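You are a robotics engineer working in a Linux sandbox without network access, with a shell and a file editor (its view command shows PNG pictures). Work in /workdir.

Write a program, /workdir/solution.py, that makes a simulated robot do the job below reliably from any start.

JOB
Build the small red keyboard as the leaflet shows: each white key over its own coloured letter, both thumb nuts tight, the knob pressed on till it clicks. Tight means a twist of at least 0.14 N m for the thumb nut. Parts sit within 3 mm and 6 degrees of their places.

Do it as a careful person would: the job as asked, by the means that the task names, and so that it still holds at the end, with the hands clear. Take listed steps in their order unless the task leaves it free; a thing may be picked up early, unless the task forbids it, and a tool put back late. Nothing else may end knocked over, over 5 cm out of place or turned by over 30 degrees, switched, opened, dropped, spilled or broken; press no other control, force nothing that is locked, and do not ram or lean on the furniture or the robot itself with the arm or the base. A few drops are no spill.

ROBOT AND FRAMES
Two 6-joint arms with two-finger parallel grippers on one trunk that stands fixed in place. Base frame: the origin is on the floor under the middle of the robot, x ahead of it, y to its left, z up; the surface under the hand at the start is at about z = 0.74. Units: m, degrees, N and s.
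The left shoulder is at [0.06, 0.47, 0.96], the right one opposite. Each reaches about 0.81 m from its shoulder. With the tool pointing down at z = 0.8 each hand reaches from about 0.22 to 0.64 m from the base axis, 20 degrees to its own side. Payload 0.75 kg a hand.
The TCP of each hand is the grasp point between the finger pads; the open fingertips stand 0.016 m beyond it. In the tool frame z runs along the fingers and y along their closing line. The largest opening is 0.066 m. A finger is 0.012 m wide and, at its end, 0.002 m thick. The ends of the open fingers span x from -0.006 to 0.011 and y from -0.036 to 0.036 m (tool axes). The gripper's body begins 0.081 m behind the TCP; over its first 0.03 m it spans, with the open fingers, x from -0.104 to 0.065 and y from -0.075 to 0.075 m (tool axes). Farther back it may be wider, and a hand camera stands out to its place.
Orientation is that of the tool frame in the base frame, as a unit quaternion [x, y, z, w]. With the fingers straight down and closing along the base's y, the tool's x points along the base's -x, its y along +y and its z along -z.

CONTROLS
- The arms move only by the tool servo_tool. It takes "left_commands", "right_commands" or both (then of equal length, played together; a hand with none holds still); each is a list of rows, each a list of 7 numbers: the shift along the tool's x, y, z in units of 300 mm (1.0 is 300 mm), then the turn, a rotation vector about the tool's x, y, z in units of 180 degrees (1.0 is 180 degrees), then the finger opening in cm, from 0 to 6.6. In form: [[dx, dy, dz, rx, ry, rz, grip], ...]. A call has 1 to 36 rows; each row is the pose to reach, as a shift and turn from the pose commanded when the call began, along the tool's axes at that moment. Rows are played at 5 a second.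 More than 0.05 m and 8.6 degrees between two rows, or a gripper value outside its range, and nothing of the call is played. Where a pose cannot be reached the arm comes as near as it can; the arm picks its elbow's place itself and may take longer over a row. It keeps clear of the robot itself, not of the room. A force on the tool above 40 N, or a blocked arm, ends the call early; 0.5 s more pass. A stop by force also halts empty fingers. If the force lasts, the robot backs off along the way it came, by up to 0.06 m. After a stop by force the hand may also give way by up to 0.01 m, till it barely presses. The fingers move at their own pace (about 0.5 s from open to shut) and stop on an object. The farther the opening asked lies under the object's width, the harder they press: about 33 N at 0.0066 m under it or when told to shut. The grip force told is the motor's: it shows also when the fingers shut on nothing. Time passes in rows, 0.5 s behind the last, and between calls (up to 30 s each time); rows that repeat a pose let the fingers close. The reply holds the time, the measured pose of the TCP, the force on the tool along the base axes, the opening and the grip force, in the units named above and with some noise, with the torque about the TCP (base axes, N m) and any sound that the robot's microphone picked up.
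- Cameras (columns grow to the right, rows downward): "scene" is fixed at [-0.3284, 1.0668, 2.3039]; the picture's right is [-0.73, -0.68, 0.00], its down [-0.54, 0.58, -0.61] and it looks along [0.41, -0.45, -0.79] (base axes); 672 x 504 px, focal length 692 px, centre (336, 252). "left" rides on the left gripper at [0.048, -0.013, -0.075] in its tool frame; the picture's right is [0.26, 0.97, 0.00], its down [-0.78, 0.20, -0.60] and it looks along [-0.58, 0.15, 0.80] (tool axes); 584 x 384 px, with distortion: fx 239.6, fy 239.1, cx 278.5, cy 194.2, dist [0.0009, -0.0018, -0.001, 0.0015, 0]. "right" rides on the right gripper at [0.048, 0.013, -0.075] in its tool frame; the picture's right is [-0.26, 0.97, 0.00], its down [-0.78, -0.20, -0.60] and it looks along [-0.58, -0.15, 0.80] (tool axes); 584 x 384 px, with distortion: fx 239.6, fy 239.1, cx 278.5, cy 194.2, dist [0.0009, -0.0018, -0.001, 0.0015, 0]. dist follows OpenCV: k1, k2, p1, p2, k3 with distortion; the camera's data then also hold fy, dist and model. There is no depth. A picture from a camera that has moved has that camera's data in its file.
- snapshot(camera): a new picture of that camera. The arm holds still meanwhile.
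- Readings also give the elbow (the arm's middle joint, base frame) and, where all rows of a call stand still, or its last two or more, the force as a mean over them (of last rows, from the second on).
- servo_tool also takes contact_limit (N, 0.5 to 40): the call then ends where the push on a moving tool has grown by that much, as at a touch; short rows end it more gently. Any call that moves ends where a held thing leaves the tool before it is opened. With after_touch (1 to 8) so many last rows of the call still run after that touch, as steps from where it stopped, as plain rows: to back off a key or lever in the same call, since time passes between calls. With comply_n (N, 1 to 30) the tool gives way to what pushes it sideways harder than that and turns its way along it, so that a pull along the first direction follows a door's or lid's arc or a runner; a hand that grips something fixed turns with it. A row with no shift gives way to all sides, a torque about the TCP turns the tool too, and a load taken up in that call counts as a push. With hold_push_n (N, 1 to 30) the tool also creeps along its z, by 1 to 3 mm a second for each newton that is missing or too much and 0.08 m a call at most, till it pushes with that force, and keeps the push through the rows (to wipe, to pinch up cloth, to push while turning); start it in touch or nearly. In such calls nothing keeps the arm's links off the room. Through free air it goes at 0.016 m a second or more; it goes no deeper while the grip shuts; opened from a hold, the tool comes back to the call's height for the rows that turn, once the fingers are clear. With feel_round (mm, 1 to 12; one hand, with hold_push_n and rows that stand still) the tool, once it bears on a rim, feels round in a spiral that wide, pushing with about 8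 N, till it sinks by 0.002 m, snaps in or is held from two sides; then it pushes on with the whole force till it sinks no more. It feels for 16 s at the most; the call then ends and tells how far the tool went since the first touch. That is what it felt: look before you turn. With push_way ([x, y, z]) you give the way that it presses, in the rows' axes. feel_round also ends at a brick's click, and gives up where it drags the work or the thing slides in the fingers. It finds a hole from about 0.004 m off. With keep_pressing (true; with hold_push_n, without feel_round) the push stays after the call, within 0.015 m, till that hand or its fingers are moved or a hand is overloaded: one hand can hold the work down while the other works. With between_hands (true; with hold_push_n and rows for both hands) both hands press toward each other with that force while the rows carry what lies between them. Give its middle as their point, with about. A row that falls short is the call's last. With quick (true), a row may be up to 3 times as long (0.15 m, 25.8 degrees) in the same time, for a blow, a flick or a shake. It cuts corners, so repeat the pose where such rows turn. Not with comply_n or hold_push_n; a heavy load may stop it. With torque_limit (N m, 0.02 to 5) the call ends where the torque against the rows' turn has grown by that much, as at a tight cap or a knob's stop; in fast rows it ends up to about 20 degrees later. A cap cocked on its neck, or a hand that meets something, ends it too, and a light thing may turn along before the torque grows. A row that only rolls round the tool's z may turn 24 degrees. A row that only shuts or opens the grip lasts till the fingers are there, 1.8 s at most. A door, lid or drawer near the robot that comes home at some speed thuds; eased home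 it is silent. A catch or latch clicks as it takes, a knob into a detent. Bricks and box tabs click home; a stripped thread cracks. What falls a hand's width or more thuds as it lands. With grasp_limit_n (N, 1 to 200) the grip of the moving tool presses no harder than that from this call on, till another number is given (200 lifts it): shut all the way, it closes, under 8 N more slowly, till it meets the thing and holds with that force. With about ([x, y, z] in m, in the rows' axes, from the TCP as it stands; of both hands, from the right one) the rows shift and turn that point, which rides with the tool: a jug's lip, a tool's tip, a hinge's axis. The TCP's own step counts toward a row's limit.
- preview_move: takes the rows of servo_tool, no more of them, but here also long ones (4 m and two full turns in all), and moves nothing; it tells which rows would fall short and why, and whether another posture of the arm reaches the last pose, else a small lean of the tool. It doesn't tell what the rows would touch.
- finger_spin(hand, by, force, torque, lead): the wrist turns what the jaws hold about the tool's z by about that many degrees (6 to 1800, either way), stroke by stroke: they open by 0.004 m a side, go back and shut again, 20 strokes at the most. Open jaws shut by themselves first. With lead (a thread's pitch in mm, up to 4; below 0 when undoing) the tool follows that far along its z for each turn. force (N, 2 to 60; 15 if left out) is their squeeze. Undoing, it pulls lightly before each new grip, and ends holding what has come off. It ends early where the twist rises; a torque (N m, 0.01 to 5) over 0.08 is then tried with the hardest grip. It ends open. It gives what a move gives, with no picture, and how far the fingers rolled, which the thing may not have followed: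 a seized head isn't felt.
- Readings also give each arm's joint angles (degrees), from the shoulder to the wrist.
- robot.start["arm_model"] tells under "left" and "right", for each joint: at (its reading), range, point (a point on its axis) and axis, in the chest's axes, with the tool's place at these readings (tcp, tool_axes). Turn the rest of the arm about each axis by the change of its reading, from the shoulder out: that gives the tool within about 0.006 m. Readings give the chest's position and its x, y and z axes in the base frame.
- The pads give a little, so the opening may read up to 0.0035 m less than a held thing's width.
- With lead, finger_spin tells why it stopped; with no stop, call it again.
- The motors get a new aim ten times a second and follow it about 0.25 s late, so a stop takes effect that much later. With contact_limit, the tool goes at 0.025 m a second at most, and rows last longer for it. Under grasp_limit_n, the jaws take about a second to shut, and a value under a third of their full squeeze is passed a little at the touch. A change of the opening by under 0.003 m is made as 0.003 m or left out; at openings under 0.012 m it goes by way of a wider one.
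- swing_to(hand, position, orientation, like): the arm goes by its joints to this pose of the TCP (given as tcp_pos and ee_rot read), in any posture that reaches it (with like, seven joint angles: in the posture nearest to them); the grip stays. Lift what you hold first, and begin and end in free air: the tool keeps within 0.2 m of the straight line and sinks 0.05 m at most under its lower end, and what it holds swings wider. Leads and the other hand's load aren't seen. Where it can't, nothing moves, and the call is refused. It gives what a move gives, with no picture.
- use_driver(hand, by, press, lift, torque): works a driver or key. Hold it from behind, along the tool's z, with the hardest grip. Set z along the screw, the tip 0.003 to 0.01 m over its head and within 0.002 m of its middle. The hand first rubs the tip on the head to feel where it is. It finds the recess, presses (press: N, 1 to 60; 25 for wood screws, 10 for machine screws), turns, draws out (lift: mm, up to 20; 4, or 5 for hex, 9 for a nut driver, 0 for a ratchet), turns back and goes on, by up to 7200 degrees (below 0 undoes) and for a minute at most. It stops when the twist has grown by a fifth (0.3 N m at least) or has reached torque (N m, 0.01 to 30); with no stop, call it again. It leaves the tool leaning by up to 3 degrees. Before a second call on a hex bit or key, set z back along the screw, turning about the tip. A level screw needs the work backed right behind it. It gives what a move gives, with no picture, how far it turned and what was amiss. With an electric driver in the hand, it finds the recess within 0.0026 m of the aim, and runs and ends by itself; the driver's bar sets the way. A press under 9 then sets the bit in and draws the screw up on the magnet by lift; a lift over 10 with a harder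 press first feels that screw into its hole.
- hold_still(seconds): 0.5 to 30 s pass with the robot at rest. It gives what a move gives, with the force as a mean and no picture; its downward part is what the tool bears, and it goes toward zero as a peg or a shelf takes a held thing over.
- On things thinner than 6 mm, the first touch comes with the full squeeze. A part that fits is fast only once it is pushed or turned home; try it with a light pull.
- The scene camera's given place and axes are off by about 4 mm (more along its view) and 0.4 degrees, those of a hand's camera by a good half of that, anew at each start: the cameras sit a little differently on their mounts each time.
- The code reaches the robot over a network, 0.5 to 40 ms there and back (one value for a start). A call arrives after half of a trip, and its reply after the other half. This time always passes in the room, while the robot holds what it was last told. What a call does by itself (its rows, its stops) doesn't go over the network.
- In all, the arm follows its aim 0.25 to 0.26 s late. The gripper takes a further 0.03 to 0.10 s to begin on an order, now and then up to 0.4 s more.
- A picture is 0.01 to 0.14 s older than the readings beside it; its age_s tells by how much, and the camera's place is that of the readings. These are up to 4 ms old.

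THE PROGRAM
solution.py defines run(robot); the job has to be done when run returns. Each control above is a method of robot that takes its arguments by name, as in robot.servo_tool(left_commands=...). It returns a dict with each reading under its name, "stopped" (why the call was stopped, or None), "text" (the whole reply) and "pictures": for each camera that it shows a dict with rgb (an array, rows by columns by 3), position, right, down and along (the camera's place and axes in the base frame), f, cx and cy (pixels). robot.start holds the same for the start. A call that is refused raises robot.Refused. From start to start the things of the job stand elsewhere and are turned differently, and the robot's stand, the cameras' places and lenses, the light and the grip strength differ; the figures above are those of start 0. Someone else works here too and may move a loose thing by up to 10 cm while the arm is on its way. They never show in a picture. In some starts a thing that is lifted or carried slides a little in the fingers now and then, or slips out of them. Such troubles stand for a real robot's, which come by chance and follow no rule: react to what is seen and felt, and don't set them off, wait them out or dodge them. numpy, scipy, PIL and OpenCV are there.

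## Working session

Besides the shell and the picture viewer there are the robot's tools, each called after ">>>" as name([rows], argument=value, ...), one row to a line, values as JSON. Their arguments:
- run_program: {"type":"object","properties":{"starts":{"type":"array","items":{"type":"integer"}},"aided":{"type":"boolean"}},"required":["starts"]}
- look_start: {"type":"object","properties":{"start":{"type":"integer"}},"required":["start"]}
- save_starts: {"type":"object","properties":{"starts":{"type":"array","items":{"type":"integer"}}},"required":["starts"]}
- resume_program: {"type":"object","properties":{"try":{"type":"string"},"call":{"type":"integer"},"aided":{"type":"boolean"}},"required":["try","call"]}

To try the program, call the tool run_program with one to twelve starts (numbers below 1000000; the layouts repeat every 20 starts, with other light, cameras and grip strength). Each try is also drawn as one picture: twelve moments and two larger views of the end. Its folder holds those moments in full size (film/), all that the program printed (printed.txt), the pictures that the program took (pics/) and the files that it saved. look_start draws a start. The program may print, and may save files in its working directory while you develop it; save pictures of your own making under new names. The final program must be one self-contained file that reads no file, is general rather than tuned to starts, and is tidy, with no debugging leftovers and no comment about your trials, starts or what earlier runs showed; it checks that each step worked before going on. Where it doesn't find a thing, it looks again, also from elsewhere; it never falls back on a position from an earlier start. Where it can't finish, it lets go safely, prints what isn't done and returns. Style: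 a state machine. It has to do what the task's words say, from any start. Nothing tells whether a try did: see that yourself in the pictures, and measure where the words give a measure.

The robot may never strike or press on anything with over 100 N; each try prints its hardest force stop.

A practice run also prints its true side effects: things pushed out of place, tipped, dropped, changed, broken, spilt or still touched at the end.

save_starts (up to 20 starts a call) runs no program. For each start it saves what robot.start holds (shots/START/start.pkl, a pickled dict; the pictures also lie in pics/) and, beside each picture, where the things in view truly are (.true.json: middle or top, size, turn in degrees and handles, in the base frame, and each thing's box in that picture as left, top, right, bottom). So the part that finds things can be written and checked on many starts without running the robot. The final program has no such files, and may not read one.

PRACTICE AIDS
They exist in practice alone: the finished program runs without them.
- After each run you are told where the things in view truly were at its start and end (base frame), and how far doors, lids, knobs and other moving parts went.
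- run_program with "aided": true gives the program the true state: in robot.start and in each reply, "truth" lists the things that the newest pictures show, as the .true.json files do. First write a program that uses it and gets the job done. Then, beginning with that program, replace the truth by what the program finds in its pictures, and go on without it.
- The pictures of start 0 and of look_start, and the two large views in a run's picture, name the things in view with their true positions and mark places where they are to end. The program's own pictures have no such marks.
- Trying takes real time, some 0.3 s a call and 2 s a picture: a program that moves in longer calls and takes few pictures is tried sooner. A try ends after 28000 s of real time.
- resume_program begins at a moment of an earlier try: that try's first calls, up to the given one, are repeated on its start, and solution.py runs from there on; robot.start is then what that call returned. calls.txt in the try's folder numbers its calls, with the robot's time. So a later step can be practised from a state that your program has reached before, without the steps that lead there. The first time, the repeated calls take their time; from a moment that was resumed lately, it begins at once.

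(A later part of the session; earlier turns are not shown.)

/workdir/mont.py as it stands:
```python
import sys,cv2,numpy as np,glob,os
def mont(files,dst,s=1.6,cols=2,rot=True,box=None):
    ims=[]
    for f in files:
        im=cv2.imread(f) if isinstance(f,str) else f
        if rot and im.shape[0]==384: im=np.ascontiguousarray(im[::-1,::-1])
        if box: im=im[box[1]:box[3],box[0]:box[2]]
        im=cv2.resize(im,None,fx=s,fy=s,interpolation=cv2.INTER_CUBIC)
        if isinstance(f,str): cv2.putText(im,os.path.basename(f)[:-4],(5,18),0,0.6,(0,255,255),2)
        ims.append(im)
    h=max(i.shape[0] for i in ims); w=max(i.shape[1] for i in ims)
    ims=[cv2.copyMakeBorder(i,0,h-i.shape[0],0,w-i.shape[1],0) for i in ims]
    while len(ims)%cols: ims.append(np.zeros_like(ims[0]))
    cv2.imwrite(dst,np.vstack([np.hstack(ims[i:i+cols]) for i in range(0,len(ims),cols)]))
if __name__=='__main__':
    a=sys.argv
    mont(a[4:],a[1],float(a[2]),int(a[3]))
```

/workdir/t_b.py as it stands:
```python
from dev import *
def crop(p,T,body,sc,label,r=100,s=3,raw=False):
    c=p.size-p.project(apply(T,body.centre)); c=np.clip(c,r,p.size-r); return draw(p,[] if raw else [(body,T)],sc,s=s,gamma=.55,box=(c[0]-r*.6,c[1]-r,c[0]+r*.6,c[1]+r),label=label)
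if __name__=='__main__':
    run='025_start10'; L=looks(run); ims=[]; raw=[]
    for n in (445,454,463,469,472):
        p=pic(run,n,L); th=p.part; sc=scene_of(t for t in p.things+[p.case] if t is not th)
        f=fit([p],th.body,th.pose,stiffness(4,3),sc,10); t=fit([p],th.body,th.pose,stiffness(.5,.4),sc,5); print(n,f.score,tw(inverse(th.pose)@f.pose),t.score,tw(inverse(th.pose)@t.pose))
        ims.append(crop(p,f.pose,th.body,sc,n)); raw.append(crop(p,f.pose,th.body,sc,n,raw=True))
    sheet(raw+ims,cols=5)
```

```bash
cd /workdir; cat src/80_builder.py x_dev.py
```

```text
# ---------------------------------------------------------------------------
# The job, as a state machine: each state is a method that gives the next one.
# ---------------------------------------------------------------------------

class Step:
    """A part's seat in the case's frame and the holes that lead it there.

    The holes meet their pins at `touch` over the seat; the fingertips have to stay `tips` over it.
    """

    def __init__(self, name, kind, seat, holes, touch, tips):
        self.name, self.kind, self.seat, self.holes, self.touch, self.tips = name, kind, seat, holes, touch, tips


STEPS = (
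    [Step(f'white key {note}', note, shift(x, -20, BED), [(sum(TAILS[note]) / 2, 56.5, 0), (0, -35.5, 0)], 19, 22)
     for note, x in WHITE_PLACES.items()]
    + [Step(f'black key {number}', 'black', shift(x, 5, BED), [(0, 31.5, 0), (0, -26.5, 0)], 19, 23)
       for number, x in enumerate(BLACK_PLACES, 1)]
    + [Step('rail', 'rail', shift(0, PIN_ROW, DECK) @ turn(Z, 90), [(0, STUD_SPAN, 0), (0, -STUD_SPAN, 0)], 23.5, 5)]
    + [Step(f'{side} thumb nut', 'nut', shift(x, PIN_ROW, DECK + 14), [(0, 0, 0)], 9.3, 4)
       for side, x in (('left', -STUD_SPAN), ('right', STUD_SPAN))]
    + [Step('knob', 'knob', shift(*SHAFT, 39.5), [(0, 0, 0)], 9.5, 4)])

IN_HAND = stiffness([3, 0.7, 3], [1.5, 4, 1.2])
WOUND_BACK, STROKE, TIGHT = 125.0, 285.0, 0.14
TROUBLES_PER_STEP, SEARCHES = 14, 6


class Builder:
    def __init__(self, robot):
        self.robot, self.bench, self.steps = robot, Bench(robot), list(STEPS)
        self.part = self.plan = self.focus = None
        self.failed, self.troubles, self.searches = [], 0, 0
        self.resume = self.calibrate

    def run(self):
        state = self.calibrate
        while state:
            try:
                state = state()
            except (Trouble, self.robot.Refused) as trouble:
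                self.troubles += 1
                print(f'{state.__name__}: {trouble}')
                state = None if state == self.finish else self.finish if state == self.give_up else (
                    self.give_up if self.troubles > TROUBLES_PER_STEP else self.recover)

    @property
    def step(self):
        return self.steps[0]

    # Getting to know the bench

    def calibrate(self):
        bench = self.bench
        if not bench.sightings:
            bench.sight_case(bench.left.picture(self.robot.start['pictures']['left']))
        for arm in bench.arms:
            for picture in bench.tour(arm, CASE_VIEWS[arm.side]):
                bench.sight_case(picture)
            if sum(sighting.picture.arm is arm for sighting in bench.sightings) < 2:
                raise Trouble(f'the {arm.side} camera does not make out the case')
        self.resume = self.survey
        return self.survey

    def survey(self):
        bench = self.bench
        areas = bench.side_areas(0)
        bench.sight_keys(areas)
        bench.take_stock(areas, False)
        bench.find_boards(areas)
        bench.take_stock(areas, True)
        self.resume = self.draw_near
        return self.draw_near

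    def draw_near(self):
        """Pull the case by its front lip if the left arm cannot get over its far stud."""
        bench, arm = self.bench, self.bench.left
        far_stud = shift(STUD_SPAN, PIN_ROW, 100) @ DOWN
        pull = next((pull for pull in range(44) if arm.chain.spare_reach(bench.case.pose @ shift(y=-pull) @ far_stud) > 12), 44)
        self.resume = self.choose
        if pull:
            lip = bench.case.pose @ shift(0, -93.35, BED + 1.5) @ turn(Z, 180) @ DOWN @ shift(*-TIP)
            arm.opening = 24
            bench.travel(arm, shift(z=30) @ lip)
            arm.settle(shift(z=8) @ lip, [TIP], 1)
            arm.move(lip, pace=3, learn=0)
            arm.grip(0)
            arm.move(shift(*-pull * bench.case.pose[:3, 1]) @ lip, pace=3, learn=0)
            arm.relax()
            arm.grip(20)
            bench.find_case_again()
        return self.choose

    def search(self):
        """Look for missing parts: near where one was last, then everywhere, and again from other sides."""
        bench = self.bench
        if self.searches == SEARCHES:
            print(f'{self.step.name}: not found')
            return self.give_up
        yaw = (0, 60, -60)[self.searches // 2]
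        if self.searches % 2 == 0 and self.focus is not None:
            arm, centre = bench.nearest_arm(self.focus), np.r_[self.focus[:2], TABLE + 15]
            pictures = [bench.look_at(arm, centre + (x, y, 0), yaw + more, 10, 220)
                        for x, y, more in ((-50, 0, 0), (40, 60, 30), (40, -60, -30))]
            areas = [(pictures, centre, 150)]
        else:
            areas = bench.side_areas(yaw)
            bench.find_boards(areas)
        self.searches += 1
        for area in areas:
            bench.revise(*area)
        for toppled in (False, True):
            bench.take_stock(areas, toppled)
        return self.choose

    # Fetching a part

    def plan_for(self, part):
        return Planner(self.bench, part, self.step.seat, self.failed).best()

    def choose(self):
        if not self.steps:
            return self.finish
        parts = [thing for thing in self.bench.loose if thing.kind == self.step.kind]
        for self.part in sorted(parts, key=lambda part: (part is not self.part, -part.middle[1])):
            self.plan = self.plan_for(self.part)
            if self.plan:
                return self.inspect
        if parts:
            self.focus = parts[0].middle
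            print(f'{self.step.name}: no way to grip it')
        return self.search

    def forget_part(self):
        self.focus = self.part.middle
        self.bench.things.remove(self.part)
        return self.search

    def inspect(self):
        """Look at the part from near by, and plan anew from what is seen."""
        bench, part, arm = self.bench, self.part, self.plan.arm
        arm.opening = FULLY_OPEN
        self.pictures = []
        for yaw in (0, 50):
            self.pictures.append(bench.look_at(arm, part.middle, yaw, 5, 175))
            found = best_reading(self.pictures, part, bench.scene(part), True)
            if found.score > (CONVINCING if part.kind in ROUND else 0.55):
                break
        if found.score < BELIEVABLE:
            bench.doubted.append(part)
            return self.forget_part()
        part.pose = found.pose
        for other in bench.loose:
            if other is not part and np.linalg.norm(other.middle - part.middle) < 90:
                found = best_reading(self.pictures, other, bench.scene(other), False)
                other.pose = found.pose if found.score > 0.5 else other.pose
        self.plan = self.plan_for(part)
        return self.pick if self.plan else self.choose

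    def pick(self):
        bench, part, arm, grasp = self.bench, self.part, self.plan.arm, self.plan.grasp
        part.pose = part.pose @ self.plan.symmetry
        tips = apply(part.pose @ grasp.tool, TIP)
        clear = Relief(bench.case.middle, bench.scene()).highest(tips, grasp.opening / 2 + 12) - tips[2] + 5
        arm.opening = grasp.opening
        bench.travel(arm, shift(z=max(clear + 12, Planner.HOVER)) @ part.pose @ grasp.tool)
        found = fit_part([arm.look()], part.kind, part.pose, bench.scene(part), stiffness([3, 3, 1], [0.7, 0.7, 1.5]))
        if found.score < 0.3:
            bench.rise(arm)
            self.failed.append(grasp)
            return self.forget_part()
        part.pose = found.pose
        goal = part.pose @ grasp.tool
        self.failed.append(grasp)
        arm.settle(shift(z=clear) @ goal, [TIP], 0.7)
        arm.move(goal, pace=3, learn=0)
        if arm.tool[2, 3] > goal[2, 3] + 3:
            raise Trouble('the fingers do not get down beside the part')
        arm.grip(0, grasp_limit_n=200)
        if not -4 < arm.gap - grasp.width < 7:
            raise Trouble('the fingers have not closed on the part')
        self.failed.pop()
        arm.load, arm.held = part, inverse(grasp.tool)
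        arm.held[[0, 2], 3] = (inverse(arm.tool) @ part.pose)[[0, 2], 3]
        arm.move(shift(z=clear + 5) @ arm.tool, pace=6)
        return self.align if self.plan.rest is None else self.set_down

    def see_load(self, arm):
        """Take a picture and find from it how the part sits in the fingers."""
        picture, part = arm.look(), arm.load
        prior = carried(IN_HAND, shift(z=-12) @ arm.held)
        found = fit([picture], part.body, picture.tool @ arm.held, prior, self.bench.scene(part), 20)
        if found.score < 0.45:
            raise Trouble('the part does not sit in the fingers as it should')
        arm.held, part.pose = inverse(picture.tool) @ found.pose, found.pose
        return picture

    def let_go(self, arm, slack):
        arm.load = None
        arm.grip(arm.gap + 2 * slack)

    def set_down(self):
        bench, arm, rest = self.bench, self.plan.arm, self.plan.rest
        bench.travel(arm, shift(z=Planner.HOVER + 10) @ rest @ inverse(arm.held))
        self.see_load(arm)
        goal = rest @ inverse(arm.held)
        arm.move(shift(z=30) @ goal, pace=8)
        arm.move(shift(z=0.3) @ goal, pace=3, learn=0)
        self.let_go(arm, (self.plan.grasp.opening - self.plan.grasp.width) / 2)
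        self.part.pose = rest
        arm.move(shift(z=self.part.top - apply(arm.tool, TIP)[2] + 8) @ arm.tool, pace=5)
        return self.choose

    # Building a part in

    def goal(self, height):
        """The tool's pose that holds the part so far over its seat."""
        arm = self.bench.left
        T = self.bench.case.pose @ shift(z=height) @ self.step.seat
        if self.step.kind in ROUND:
            T = T @ turn(Z, self.yaw)
        return T @ inverse(arm.held)

    def align(self):
        """Bring the held part to rest just over its pins."""
        bench, arm, step = self.bench, self.bench.left, self.step
        if step.kind in ROUND:
            self.yaw = 0.0
            T = self.goal(step.touch)
            self.yaw = wrapped(heading(arm.rolled(T, WOUND_BACK if step.kind == 'nut' else 30)[:3, 0]) - heading(T[:3, 0]))
        bench.travel(arm, self.goal(step.touch + 16))
        if not bench.follow_case(self.see_load(arm)):
            bench.find_case_again()
            raise Trouble('the case was not where it had been')
        arm.settle(self.goal(step.touch + 3.5), apply(arm.held, step.holes), 0.45)
        return {'nut': self.screw, 'knob': self.press}.get(step.kind, self.insert)

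    def off_seat(self, T, height=0.0):
        """How far the worst of a part's holes is, sideways and in height, from a place over its seat."""
        seat = self.bench.case.pose @ shift(z=height) @ self.step.seat
        off = apply(T, self.step.holes) - apply(seat, self.step.holes)
        return np.linalg.norm(off[:, :2], axis=1).max(), np.abs(off[:, 2]).max()

    def insert(self):
        arm, step = self.bench.left, self.step
        height = max(1.0, step.tips - apply(inverse(arm.held), TIP)[2])
        arm.move(self.goal(step.touch - 7), pace=1.5, learn=0)
        arm.move(self.goal(height), pace=3, learn=0)
        self.see_load(arm)
        sideways, high = self.off_seat(self.part.pose, height)
        if sideways > 3 or high > 3:
            raise Trouble('the part has not gone onto its pins')
        self.let_go(arm, 3)
        self.part.pose = self.bench.case.pose @ step.seat
        arm.move(shift(z=25) @ arm.tool, pace=6)
        return self.check

    def check(self):
        """See that the part sits in its seat."""
        bench, arm, part = self.bench, self.bench.left, self.part
        arm.opening = FULLY_OPEN
        for yaw in (0, 40):
            picture = bench.look_at(arm, part.middle, yaw, 10, 170)
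            bench.follow_case(picture)
            found = fit([picture], part.body, bench.case.pose @ self.step.seat, stiffness(4, 3), bench.scene(part), 10)
            if found.score > 0.5 and max(self.off_seat(found.pose)) < 2.5:
                part.seat = self.steps.pop(0).seat
                bench.place_case(bench.case.pose)
                self.failed, self.troubles, self.searches, self.resume = [], 0, 0, self.choose
                return self.choose
        part.pose = found.pose
        raise Trouble('the part does not sit in its seat')

    def press(self):
        """Push the knob onto its shaft till it clicks."""
        arm = self.bench.left
        arm.move(self.goal(self.step.touch - 3), pace=1, learn=0)
        clicked = any(arm.push(force) for force in (10, 16, 22))
        arm.relax()
        self.see_load(arm)
        if not clicked and self.off_seat(self.part.pose)[1] > 1.5:
            raise Trouble('the knob has not clicked')
        self.let_go(arm, 6)
        arm.move(shift(z=25) @ arm.tool, pace=6)
        return self.check

    def stroke(self, degrees, pace, squeeze, torque):
        """Turn the nut that lies between the fingers, and let go; tells whether the twist rose by so much."""
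        arm = self.bench.left
        arm.grip(0, grasp_limit_n=squeeze)
        if arm.gap < 17:
            raise Trouble('the nut is not between the fingers')
        free = arm.roll(degrees, pace, torque_limit=torque)
        arm.relax()
        self.let_go(arm, 5.5)
        return not free

    def round_nut(self):
        """Bring the open fingers round the nut on its stud. Gives its height over the rail."""
        bench, arm, nut = self.bench, self.bench.left, self.part
        seat = bench.case.pose @ self.step.seat
        if np.linalg.norm(apply(arm.tool, TIP) - nut.middle) > 12:
            bench.travel(arm, shift(z=25) @ arm.rolled(seat @ DOWN @ shift(*-TIP), WOUND_BACK))
        pictures = []
        for angle in (WOUND_BACK - 180, WOUND_BACK):
            arm.roll_to(angle)
            pictures.append(arm.look())
        found = fit(pictures, nut.body, nut.pose, stiffness([2, 2, 3], [1, 1, 0.1]), bench.scene(nut), 16)
        if found.score < 0.4 or self.off_seat(found.pose)[0] > 6:
            self.resume = self.choose
            raise Trouble('the nut is not on its stud')
        nut.pose = found.pose
        goal = arm.rolled(shift(*nut.pose[:2, 3], seat[2, 3] + 5) @ DOWN @ shift(*-TIP), WOUND_BACK)
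        if arm.off(goal, [TIP]) > 0.8 or abs(arm.tool[2, 3] - goal[2, 3]) > 1.5:
            arm.grip(42)
            arm.settle(goal, [TIP], 0.6)
            arm.relax()
        return nut.pose[2, 3] - seat[2, 3]

    def screw(self):
        """Set the nut on its stud and give it the first turn."""
        arm = self.bench.left
        arm.move(self.goal(self.step.touch - 4.5), pace=1, learn=0)
        self.stroke(STROKE, 8, 12, 0.08)
        self.part.pose = self.bench.case.pose @ shift(z=5.5) @ self.step.seat
        self.resume = self.run_down
        return self.run_down

    def run_down(self):
        """Spin the nut down its stud till the twist rises."""
        arm = self.bench.left
        self.round_nut()
        for _ in range(10):
            if self.stroke(STROKE, 8, 12, 0.08):
                self.part.pose = self.part.pose @ shift(z=-self.off_seat(self.part.pose)[1] / 2)
                return self.tighten
            arm.roll_to(WOUND_BACK)
        raise Trouble('the nut does not come to a stop')

    def tighten(self):
        """Turn the nut with the whole grip till the pads slip, and then try its twist."""
        arm = self.bench.left
        if self.round_nut() > 2:
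            raise Trouble('the nut is not down on the rail')
        for _ in range(2):
            self.stroke(60, 2, 30, 0.45)
            arm.roll_to(WOUND_BACK)
        if not self.stroke(24, 1.5, 30, TIGHT):
            raise Trouble('the nut is not tight yet')
        arm.move(shift(z=25) @ arm.tool, pace=6)
        return self.check

    # Ending

    def recover(self):
        """After a trouble: get clear, and go on with what is still in the hand or look what has become of it."""
        bench = self.bench
        for arm in bench.arms:
            if arm.load and arm.gap < EMPTY_GAP:
                arm.load, arm.opening = None, 30
                bench.rise(arm)
                return self.forget_part()
            if not arm.load and arm.opening == 0:
                arm.grip(arm.gap + 10)
            bench.rise(arm)
            if arm.load:
                return self.align if self.plan.rest is None else self.set_down
        return self.resume

    def give_up(self):
        return self.finish

    def finish(self):
        for arm in self.bench.arms:
            self.bench.park(arm)
        print('Not done: ' + ', '.join(step.name for step in self.steps) if self.steps else 'The keyboard is built.')


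def run(robot):
    Builder(robot).run()
# development harness: logs, light records of pictures, saved states
import pickle, time, traceback, sys, types, copy, functools, os
np.set_printoptions(precision=1, suppress=True, linewidth=170)
RESUME = RESUME_PATH
class Dev: n = 0; state = ''; looks = []; out = open('dev.txt', 'w'); builder = None; calls = []
def log(*a): print(*a, file=Dev.out, flush=True)
def tw(T): t = to_twist(T); return np.r_[t[:3], np.degrees(t[3:])]
class Recorder:
    def __init__(s, robot): s.robot, s.start, s.Refused = robot, robot.start, robot.Refused
    def __getattr__(s, name):
        if name.startswith('__'): raise AttributeError(name)
        def call(**kw):
            t = time.time(); r = getattr(s.robot, name)(**kw); Dev.n += 1
            Dev.calls.append((Dev.n, Dev.state, name, kw, {k: v for k, v in r.items() if k not in ('pictures', 'text')}, time.time() - t))
            if r.get('heard') or r.get('stopped'): log('      [%d]' % Dev.n, r.get('heard', ''), (r.get('stopped') or '')[:130])
            return r
        return call
    def __reduce__(s): return (str, ('robot',))
def share_module():
    mod = types.ModuleType(__name__); mod.__dict__.update(globals()); sys.modules[__name__] = mod
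def _get(s): d = dict(s.__dict__); d['rgb'] = s.rgb.astype('u1'); return d
def _set(s, d): s.__dict__.update(d); s.rgb = d['rgb'].astype('f4')
Picture.__getstate__, Picture.__setstate__ = _get, _set
def wrap(cls, name, before=None, after=None):
    f = getattr(cls, name) if cls else globals()[name]
    @functools.wraps(f)
    def g(*a, **k):
        m = before(*a, **k) if before else None
        r = f(*a, **k)
        if after: after(m, r, *a, **k)
        return r
    setattr(cls, name, g) if cls else globals().__setitem__(name, g)
def note_look(m, p, arm):
    B = Dev.builder.bench
    Dev.looks.append(dict(n=Dev.n, state=Dev.state, side=arm.side, camera=p.camera, tool=p.tool, gap=arm.gap, case=B.case.pose, things=[(t.kind, t.pose, t.seat is not None) for t in B.things], part=Dev.builder.part and (Dev.builder.part.kind, Dev.builder.part.pose)))
wrap(Arm, 'look', after=note_look)
def enter(name):
    def before(b):
        Dev.state = name
        if name in ('choose', 'draw_near', 'search', 'survey', 'recover', 'run_down', 'tighten', 'screw', 'press', 'finish'):
            share_module(); c = copy.copy(b); c.pictures = None; c.bench = copy.copy(b.bench); c.resume = b.resume.__name__
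            if name != 'survey': c.bench.sightings = []
            pickle.dump((c, name), open(f'state_{Dev.n}.pkl', 'wb'))
        log('%d %s%s' % (Dev.n, name.upper(), ' ' + b.step.name if name == 'choose' and b.steps else ''))
    return before
for _n in [n for n in 'calibrate survey draw_near search choose inspect pick set_down align insert check press screw run_down tighten recover give_up finish review regrip'.split() if hasattr(Builder, n)]: wrap(Builder, _n, enter(_n))
def note_plan(m, pl, b, part):
    if pl is None: return log('    no plan', part.kind, part.middle)
    log('    plan', part.kind, part.middle, 'tilt %.0f' % degrees_between(part.pose[:3, 2], Z), pl.arm.side, 'cost %.1f' % pl.cost, 'tips', apply(pl.grasp.tool, TIP), 'pitch %.0f' % degrees_between(pl.grasp.tool[:3, 2], -Z), 'open %.0f' % pl.grasp.opening, '' if pl.rest is None else 'rest %s tilt %.0f' % (pl.rest[:3, 3], degrees_between(pl.rest[:3, 2], Z)))
wrap(Builder, 'plan_for', after=note_plan)
wrap(Arm, 'settle', lambda *a: Dev.n, lambda m, r, arm, T, g, tol: log('    settle %d calls %.2f' % (Dev.n - m, arm.off(T, g))))
wrap(Arm, 'grip', after=lambda m, r, arm, o, **k: o == 0 and Dev.state == 'pick' and log('    gap %.1f' % arm.gap, 'at', tw(inverse(Dev.builder.part.pose @ Dev.builder.plan.grasp.tool) @ arm.tool)))
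def note_fit(m, f, pictures, body, guess, *a, **k):
    who = sys._getframe(2).f_code.co_name
    if who in ('see_load', 'follow_case', 'check', 'round_nut', 'review'): log('    [%d] %s %.2f/%d' % (Dev.n, who, f.score, f.extent), tw(inverse(guess) @ f.pose))
wrap(None, 'fit', after=note_fit)
def note_part(m, f, pictures, kind, guess, *a, **k):
    if sys._getframe(2).f_code.co_name == 'pick': log('    [%d] hover %.2f/%d' % (Dev.n, f.score, f.extent), tw(inverse(guess) @ f.pose))
wrap(None, 'fit_part', after=note_part)
def note_reading(m, f, pictures, thing, scene, doubting):
    if sys._getframe(2).f_code.co_name == 'inspect' and doubting: log('    [%d] seen %.2f/%d' % (Dev.n, f.score, f.extent), tw(inverse(thing.pose) @ f.pose))
wrap(None, 'best_reading', after=note_reading)
wrap(Builder, 'off_seat', after=lambda m, r, *a: log('    off seat', np.array(r)))
wrap(Builder, 'round_nut', after=lambda m, r, *a: log('    nut height %.1f' % r))
wrap(Builder, 'stroke', lambda b, *a: b.bench.left.joints[5], lambda m, r, b, *a: log('    stroke', a, 'turned %.0f' % np.degrees(m - b.bench.left.joints[5]), r, 'tips', apply(inverse(b.bench.case.pose @ b.step.seat) @ b.bench.left.tool, TIP)))
wrap(Bench, 'take_stock', lambda B, *a: list(B.things), lambda m, r, B, *a: log('    stock', len(B.things), [(t.kind, t.middle.round().astype(int).tolist(), int(degrees_between(t.pose[:3, 2], Z))) for t in B.things if t not in m]))
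wrap(Bench, 'revise', lambda B, *a: list(B.things), lambda m, r, B, *a: log('    forgot', [t.kind for t in m if t not in B.things]))
wrap(Bench, 'sight_keys', after=lambda m, r, B, *a: log('    offsets', [np.degrees(x.offsets) for x in B.arms], len(B.sightings)))
_print = print
def print(*a, **k):
    if 'file' not in k: _print('!!!', Dev.n, *a, file=Dev.out, flush=True)
    else: _print(*a, **k)
def run(robot):
    rec = Recorder(robot); t = time.time(); c = time.process_time()
    try:
        if RESUME:
            share_module(); b, name = pickle.load(open('/workdir/runs/' + RESUME, 'rb')); Dev.n = int(RESUME.split('_')[-1][:-4])
            b.robot = rec; b.resume = getattr(b, b.resume); b.steps = STEPS[len(STEPS) - len(b.steps):]; b.failed = []
            for a in b.bench.arms: a.robot = rec; a.read(robot.start)
            b.calibrate = getattr(b, name)
        else: b = Builder(rec)
        Dev.builder = b; b.run()
    except BaseException: log(traceback.format_exc()); _print(traceback.format_exc()[-500:])
    finally:
        pickle.dump(Dev.looks, open('looks.pkl', 'wb')); pickle.dump(Dev.calls, open('calls.pkl', 'wb'))
        _print('calls', Dev.n, 'real %.0f cpu %.0f' % (time.time() - t, time.process_time() - c), 'left', len(b.steps), 'troubles', open('dev.txt').read().count('!!!') - 1)
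```

```bash
cd /workdir; cat dev.py sh.py t_b2.py; ls runs | tail -8; ls runs/025_start10 | head -50
```

```text
import glob,pickle,sys,time,json
_src=''.join(open(f).read() for f in sorted(glob.glob('/workdir/src/[0-9]*.py')))
open('/workdir/lib.py','w').write(_src)
from lib import *
np.set_printoptions(precision=2, suppress=True, linewidth=170)
from mont import mont
def read_camera(p): return pose(Rotation.from_matrix(np.array([p['right'],p['down'],p['along']]).T).as_matrix(),np.array(p['position'])*1000)
def read_tool(r,side): return pose(Rotation.from_quat(r[side+'_ee_rot']).as_matrix(),np.array(r[side+'_tcp_pos'])*1000)
def mm(T): T=T.copy(); T[:3,3]*=1000; return T
def tw(T): t=to_twist(T); return np.r_[t[:3],np.degrees(t[3:])]
def draw(pic,things,others=(),s=2,gamma=0.75,box=None,label=None):
    im=cv2.resize(((np.clip(pic.rgb[...,::-1],0,255)/255)**gamma*255).astype('u1'),None,fx=s,fy=s,interpolation=cv2.INTER_CUBIC)
    for i,(b,T) in enumerate(things):
        e=Edges(pic,b,T,list(things[:i])+list(things[i+1:])+list(others),3)
        if not len(e.points): continue
        m,sure=attraction(e.places,e.strengths,0.8)
        for p,su in zip(e.pixels,sure):
            cv2.circle(im,tuple(int(round(x*16)) for x in (p+.5)*s-.5),int(8*s**.5),(0,255,0) if su>0.5 else (0,0,255),-1,cv2.LINE_AA,4)
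    if pic.size[1]==384: im=np.ascontiguousarray(im[::-1,::-1])
    if box: im=np.ascontiguousarray(im[int(box[1]*s):int(box[3]*s),int(box[0]*s):int(box[2]*s)])
    if label is not None: cv2.putText(im,str(label),(5,20),0,0.6,(0,255,255),2)
    return im
def sheet(ims,name='v/a.png',cols=2): mont(ims,'/workdir/'+name,1,cols,rot=False)
def param_fit(make,par,items,iters=8,sig=2.0,verbose=True):
    """items: dicts with pics, T, prior, others, key. make(par,key)->Body. Joint fit of par and poses."""
    par=dict(par); names=list(par); p0=np.array([par[n] for n in names]); keys={it['key'] for it in items}
    for k in range(iters):
        B={key:make(par,key) for key in keys}; dB={}
        for key in keys:
            d=[]
            for n in names:
                b=make({**par,n:par[n]+1e-4},key)
                d.append((b.points-B[key].points)/1e-4 if b.points.shape==B[key].points.shape else 0*B[key].points)
            dB[key]=np.array(d)
        H=np.eye(len(names))/sig**2; g=-(np.array([par[n] for n in names])-p0)/sig**2; sp=max(0.8,2.0*0.7**k); back=[]; sc=[]
        for it in items:
            it.setdefault('anchor',it['T']); A=np.zeros((6+len(names),)*2); b=np.zeros(6+len(names)); fo=ex=1e-9
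            for pic in it['pics']:
                e=Edges(pic,B[it['key']],it['T'],it.get('others',()),np.ceil(2*sp+1))
                if not len(e.points): continue
                m,su=attraction(e.places,e.strengths,sp); J=e.jacobian(it['T']); J=np.c_[J,np.einsum('nj,pnj->np',J[:,:3],dB[it['key']][:,e.index])]
                w=e.weight*su/0.7**2; A+=J.T@(J*w[:,None]); b+=J.T@(w*m); fo+=e.weight@su; ex+=e.weight.sum()
            A[:6,:6]+=it['prior']; b[:6]-=it['prior']@to_twist(inverse(it['anchor'])@it['T']); Ai=np.linalg.inv(A[:6,:6])
            H+=A[6:,6:]-A[6:,:6]@Ai@A[:6,6:]; g+=b[6:]-A[6:,:6]@Ai@b[:6]; back.append((Ai,A[:6,6:],b[:6])); it['score']=fo/ex
        d=np.linalg.solve(H,g)*1.3
        for n,x in zip(names,d): par[n]+=x
        for it,(Ai,A,b) in zip(items,back): it['T']=it['T']@from_twist(Ai@(b-A@d))
    sd=np.sqrt(np.diag(np.linalg.inv(H)))
    if verbose: print(' '.join('%s=%.2f(%.2f)'%(n,par[n],s) for n,s in zip(names,sd))); print('scores',np.array([it['score'] for it in items]))
    return par
def finger_blocks(gap,m=2.5):
    out=[]
    for sg in (1,-1):
        y=lambda a,b:sorted((sg*(gap/2+a),sg*(gap/2+b)))
        out.append(Piece(rectangle(-17-m,25+m,*y(2,27+m),-58),rectangle(3-m,12+m,*y(-m,2+m),16+m),'finger',edges=None))
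        out.append(Piece(rectangle(-17-m,34,*y(3.5,27+m),-58),rectangle(0,31,*y(1.5,27+m),-38),'finger',edges=None))
        out.append(Piece(rectangle(-20,25,*y(4,27+m),-90),rectangle(-17-m,25,*y(4,27+m),-58),'finger',edges=None))
    return Body(out)
import os
class Rb: pass
def load(run):
    log=pickle.load(open(f'/workdir/runs/{run}/log.pkl','rb')); f=f'/workdir/runs/{run}/data.pkl'
    return log,(pickle.load(open(f,'rb')) if os.path.exists(f) else None)
def picture_of(log,d):
    data=list(log[d['i']][2]['pictures'].values())[0]
    p=Picture(data,d['camera'],[(finger_body(d['gap']),d['tool'])]); p.tool=d['tool']; return p
sys.modules['<run_path>']=sys.modules['lib']
def survey(run):
    log,D=load(run); B=pickle.load(open(glob.glob(f'/workdir/runs/{run}/state_*.pkl')[0],'rb'))['B']
    P=[picture_of(log,d) for d in D if d['tag']=='survey']
    for p,d in zip(P,D): p.side=d['side']
    return log,B,P
def bgr(c,gamma=.75): return ((np.clip(c[...,::-1],0,255)/255)**gamma*255).astype('u1')
def _set(s, d): s.__dict__.update(d); s.rgb = d['rgb'].astype('f4')
Picture.__setstate__=_set
def state(run,k=-1): return pickle.load(open(sorted(glob.glob(f'/workdir/runs/{run}/state_*.pkl'),key=lambda f:int(f.split('_')[-1][:-4]))[k],'rb'))
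def looks(run): return {d['n']:d for d in pickle.load(open(f'/workdir/runs/{run}/looks.pkl','rb'))}
def calls(run): return {c[0]:c for c in pickle.load(open(f'/workdir/runs/{run}/calls.pkl','rb'))}
def pic(run,n,L=None):
    L=L or looks(run); d=L[n]; fs=sorted(glob.glob(f'/workdir/runs/{run}/pics/*.png'),key=lambda f:int(os.path.basename(f).split('_')[0])); f=fs[list(L).index(n)-len(L)][:-4]; j=json.load(open(f+'.json')); j['rgb']=cv2.imread(f+'.png')[...,::-1]
    p=Picture(j,d['camera'],[(finger_body(d['gap']),d['tool'])]); p.tool=d['tool']; p.d=d; p.case=Thing('case',d['case']); p.things=[Thing(k,T) for k,T,s in d['things']]
    for t,(k,T,s) in zip(p.things,d['things']): t.seat=inverse(d['case'])@T if s else None
    p.part=d['part'] and min([t for t in p.things if t.kind==d['part'][0]] or [Thing(*d['part'])],key=lambda t:np.linalg.norm(t.pose-d['part'][1])); return p
from dev import *
# sh.py RUN [raw] n n n : pictures with the believed things
run=sys.argv[1]; L=looks(run); raw='raw' in sys.argv; ns=[int(a) for a in sys.argv[2:] if a.isdigit()]; ims=[]
for n in ns:
    p=pic(run,n,L); ims.append(draw(p,[] if raw else scene_of(p.things+[p.case]),s=1.6 if len(ns)<=4 else 1.1,gamma=.65,label='%d %s'%(n,p.d['state'])))
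sheet(ims,cols=2 if len(ns)<=4 else 3)
from t_b import *
def mk(p,key=0):
    return Body([box(-p['w'],p['w'],-p['l'],p['l'],0,p['h0'],'ebony'),square_spot(0,p['hy'],p['h0'],p['hs'],'hole'),
      Piece(rectangle(-p['w'],p['w'],-p['l'],p['s0'],p['h0']),rectangle(-p['t'],p['t'],p['f'],p['s1'],p['h']),'ebony')],relief=3)
P0=dict(w=5.85,l=42.5,h0=20,hy=31.5,hs=1.9,s0=19.5,s1=19.5,t=5.2,f=-37.3,h=31)
if __name__=='__main__':
  items=[]
  for n in range(8,20):
    B0,A,_=pickle.load(open(f'/tmp/ref{n}.pkl','rb')); B=pickle.load(open(f'/tmp/bench{n}.pkl','rb'))
    for th in B.things:
        if th.kind=='black' and th.pose[2,2]>.998 and B.on_boards(th.middle):
            T=shift(*th.pose[:2,3],746)@turn(Z,heading(th.pose[:3,0])); arm=B0.arms[int(apply(inverse(B.case.pose),th.middle)[0]>0)]
            items.append(dict(pics=best_views([p for p in A if p.arm is arm],th.body,T,4),T=T,prior=stiffness([2,2,1],[.3,.3,2]),others=B.scene(th),key=0))
  print(len(items))
  for t in (5.2,4.4): param_fit(mk,{**P0,'t':t},[dict(it) for it in items[::2]],iters=7)
  near=[]
  for run in ('025_start10','025_start11'):
    L=looks(run)
    for n,d in L.items():
        if d['part'] and d['part'][0]=='black' and d['state'] in('inspect','pick','align'):
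            p=pic(run,n,L); th=p.part
            if d['state']!='align' and th.pose[2,3]>750: continue
            if d['state']=='align' and n>465: continue
            T=th.pose if d['state']=='align' else shift(*th.pose[:2,3],746)@turn(Z,heading(th.pose[:3,0]))
            near.append(dict(pics=[p],T=T,prior=stiffness([2,2,.7],[.5,.5,2]),others=scene_of(t for t in p.things+[p.case] if t is not th),key=0,n=n))
  print([it['n'] for it in near]); q=param_fit(mk,{**P0,'t':4.6},near,iters=10)
  sheet([crop(it['pics'][0],it['T'],mk(q),it['others'],it['n'],r=120,s=2.5) for it in near[:10]],cols=5)
024_start16
024_start17
024_start18
024_start19
024_start8
024_start9
025_start10
025_start11
calls.pkl
calls.txt
dev.txt
film
film.png
looks.pkl
pics
printed.txt
solution.py
state_143.pkl
state_176.pkl
state_207.pkl
state_235.pkl
state_257.pkl
state_288.pkl
state_319.pkl
state_351.pkl
state_382.pkl
state_403.pkl
state_437.pkl
state_45.pkl
state_472.pkl
state_495.pkl
state_507.pkl
state_519.pkl
state_539.pkl
state_561.pkl
state_576.pkl
state_587.pkl
state_595.pkl
state_602.pkl
state_609.pkl
state_622.pkl
state_634.pkl
state_642.pkl
state_649.pkl
state_92.pkl
```

```bash
cd /workdir; cat runs/025_start10/dev.txt | cut -c1-220 | sed -n '1,60p'; echo ...; grep -n "black key 1" runs/025_start10/dev.txt | head -2; awk '/^437 /,/^520 /' runs/025_start10/dev.txt | cut -c1-200; cat t_b.py
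```

```text
0 CALIBRATE
!!! 45 calibrate: the right camera does not make out the case
45 RECOVER
45 CALIBRATE
92 SURVEY
    offsets [array([-1.5, -0.5,  0.5,  5.4, -1.6,  1.8]), array([-0.5, -0.2,  0.4, -0.6,  1.1,  2.4])] 23
    stock 17 [('E', [440, 453, 755], 1), ('F', [487, -169, 757], 1), ('D', [431, -12, 756], 0), ('B', [429, 534, 756], 0), ("C'", [429, -61, 757], 0), ('A', [481, 89, 756], 0), ('G', [407, 697, 757], 1), ('C', [418, 616,
    stock 17 []
143 DRAW_NEAR
143 CHOOSE white key C
    plan C [417.6 615.7 756.5] tilt 1 left cost 0.3 tips [  0. -30.  13.] pitch 0 open 36 
143 INSPECT
    [146] seen 0.86/152 [-0.1 -0.3  0.3 -0.3  0.5 -0.1]
    plan C [417.3 615.7 756.9] tilt 2 left cost 0.3 tips [  0. -30.  13.] pitch 0 open 36 
146 PICK
    [150] hover 0.69/168 [ 0.4 -0.   0.2  0.2 -0.6  0. ]
    settle 2 calls 0.65
    gap 21.7 at [-1.   0.1 -0.6 -0.1 -0.3 -0.2]
155 ALIGN
    [162] see_load 0.84/107 [ 0.6  0.8  0.1 -0.1 -1.6  0.1]
    [162] follow_case 0.78/206 [-0.3  0.   0.6  0.   0.   0.2]
    settle 4 calls 0.48
166 INSERT
    [170] see_load 0.84/107 [-0.1 -0.1  0.1 -0.   0.2 -0. ]
    off seat [0.5 1.3]
172 CHECK
    [176] follow_case 0.79/335 [ 0.3 -0.3  0.5 -0.  -0.  -0.3]
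    [176] check 0.85/156 [ 0.2 -0.5  0.8 -1.2  0.6  0.4]
    off seat [0.6 1.5]
176 CHOOSE white key D
    plan D [430.8 -11.7 756.3] tilt 0 left cost 0.9 tips [  0. -52.  13.] pitch 0 open 36 
176 INSPECT
    [179] seen 0.84/177 [ 1.4  2.7 -0.4 -0.3  0.8  0. ]
    plan D [433.5 -13.3 756. ] tilt 1 left cost 1.3 tips [  0. -52.  13.] pitch 0 open 36 
179 PICK
    [183] hover 0.84/170 [-0.3 -1.  -0.1 -0.1  0.4  0.3]
    settle 4 calls 0.28
    gap 21.5 at [ 0.9 -0.4 -0.3  0.1  0.3  0.2]
190 ALIGN
    [195] see_load 0.85/59 [ 0.1  0.8 -0.5  0.8 -1.9  0.8]
    [195] follow_case 0.79/285 [-0.2  0.3  0.2  0.   0.   0.2]
    settle 2 calls 0.26
197 INSERT
    [201] see_load 0.86/63 [ 0.1  0.   0.   0.  -0.3 -0.1]
    off seat [0.4 0.5]
203 CHECK
    [207] follow_case 0.76/360 [ 0.2 -0.1  0.5 -0.   0.  -0.1]
    [207] check 0.86/146 [-0.3  0.3  0.8 -1.1  1.6 -0. ]
    off seat [0.4 1.5]
207 CHOOSE white key E
    plan E [440.  452.6 755.4] tilt 2 left cost 0.3 tips [  0. -30.  13.] pitch 0 open 36 
207 INSPECT
    [210] seen 0.86/176 [-0.5 -0.2  0.9 -0.5  1.1 -0.1]
    plan E [439.8 453.  756.4] tilt 1 left cost 0.3 tips [  0. -30.  13.] pitch 0 open 36 
210 PICK
    [214] hover 0.86/194 [ 0.  -0.3  0.1  0.2  0.6  0. ]
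    settle 1 calls 0.47
    gap 22.0 at [ 1.1 -0.7  0.5  0.1  0.4 -0.1]
218 ALIGN
    [223] see_load 0.86/88 [0.  0.5 0.6 0.6 0.3 0.3]
...
192:437 CHOOSE black key 1
217:472 CHOOSE black key 1
437 CHOOSE black key 1
    plan black [412.1 655.4 761.2] tilt 3 left cost 0.2 tips [ 0.  -8.  22.5] pitch 0 open 25 
437 INSPECT
    [441] seen 0.75/185 [-3.8  0.3 -0.8  0.9  7.4 -0.7]
    plan black [411.9 657.1 760.2] tilt 4 left cost 0.3 tips [ 0.  -8.  22.5] pitch 0 open 25 
441 PICK
    [445] hover 0.73/93 [ 1.   1.2  0.3 -0.4 -2.4  0.2]
    settle 1 calls 0.48
    gap 10.7 at [-0.1  0.4  0.3  0.2  0.  -0.1]
449 ALIGN
    [454] see_load 0.78/55 [-0.1 -0.3  2.9  1.2 -0.5 -0. ]
    [454] follow_case 0.79/36 [-1.3 -0.  -0.4  0.  -0.   0.1]
    settle 5 calls 0.52
459 INSERT
    [463] see_load 0.78/39 [ 1.   0.2  0.2  0.3 -1.8 -0. ]
    off seat [1.4 1.1]
465 CHECK
    [469] follow_case 0.75/298 [ 0.6 -0.4  0.5  0.  -0.  -0.2]
    [469] check 0.78/190 [-2.1 -2.   9.9 -4.   5.   0.4]
    off seat [ 3.2 11.8]
    [472] follow_case 0.72/264 [ 0.   0.4  0.1 -0.   0.   0.1]
    [472] check 0.76/93 [ 3.2 -0.7  3.4  3.1 -4.4 -1.4]
    off seat [4.  5.1]
!!! 472 check: the part does not sit in its seat
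472 RECOVER
472 CHOOSE black key 1
    plan black [419.1 346.  774.5] tilt 5 left cost 0.3 tips [ 0.  -8.  22.5] pitch 0 open 25 
472 INSPECT
    [475] seen 0.62/133 [ 0.6 -0.4 -1.5  0.1 -1.   1.2]
    plan black [418.7 345.5 772.9] tilt 6 left cost 0.7 tips [ 0.   6.  22.5] pitch 0 open 25 
475 PICK
    [479] hover 0.67/142 [ 0.3  0.2  0.6  0.2 -0.9  0.2]
    settle 1 calls 0.42
    gap 10.4 at [-0.8  2.2 -0.2 -0.   0.  -0.1]
483 ALIGN
    [488] see_load 0.75/83 [-0.7  1.1 -0.7 -3.   2.9 -0.1]
    [488] follow_case 0.79/38 [-0.7  0.3 -0.5 -0.  -0.  -0. ]
    settle 3 calls 0.31
491 INSERT
    [495] see_load 0.66/47 [ 1.9 -5.   5.1 -6.8 -1.1  0.7]
    off seat [5.9 9.4]
!!! 495 insert: the part has not gone onto its pins
495 RECOVER
496 ALIGN
    [500] see_load 0.59/72 [ 0.6  3.3 -6.3  1.5 -3.7 -1. ]
    [500] follow_case 0.75/39 [ 0.3  0.4 -0.3 -0.  -0.  -0.1]
    settle 3 calls 0.53
503 INSERT
    [507] see_load 0.77/53 [ 0.  -1.  -0.5 -1.6 -1.2  0.5]
    off seat [ 5.4 15.1]
!!! 507 insert: the part has not gone onto its pins
507 RECOVER
508 ALIGN
    [512] see_load 0.77/66 [-1.4  2.8  0.6  4.3  2.6 -0.6]
    [512] follow_case 0.74/40 [-0.2 -0.1 -0.3  0.  -0.  -0. ]
    settle 3 calls 0.30
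515 INSERT
    [519] see_load 0.78/51 [ 1.5 -1.7  0.3 -1.6 -2.6  0.3]
    off seat [3.7 1.2]
!!! 519 insert: the part has not gone onto its pins
519 RECOVER
520 ALIGN
from dev import *
def crop(p,T,body,sc,label,r=100,s=3,raw=False):
    c=p.size-p.project(apply(T,body.centre)); c=np.clip(c,r,p.size-r); return draw(p,[] if raw else [(body,T)],sc,s=s,gamma=.55,box=(c[0]-r*.6,c[1]-r,c[0]+r*.6,c[1]+r),label=label)
if __name__=='__main__':
    run='025_start10'; L=looks(run); ims=[]; raw=[]
    for n in (445,454,463,469,472):
        p=pic(run,n,L); th=p.part; sc=scene_of(t for t in p.things+[p.case] if t is not th)
        f=fit([p],th.body,th.pose,stiffness(4,3),sc,10); t=fit([p],th.body,th.pose,stiffness(.5,.4),sc,5); print(n,f.score,tw(inverse(th.pose)@f.pose),t.score,tw(inverse(th.pose)@t.pose))
        ims.append(crop(p,f.pose,th.body,sc,n)); raw.append(crop(p,f.pose,th.body,sc,n,raw=True))
    sheet(raw+ims,cols=5)
```

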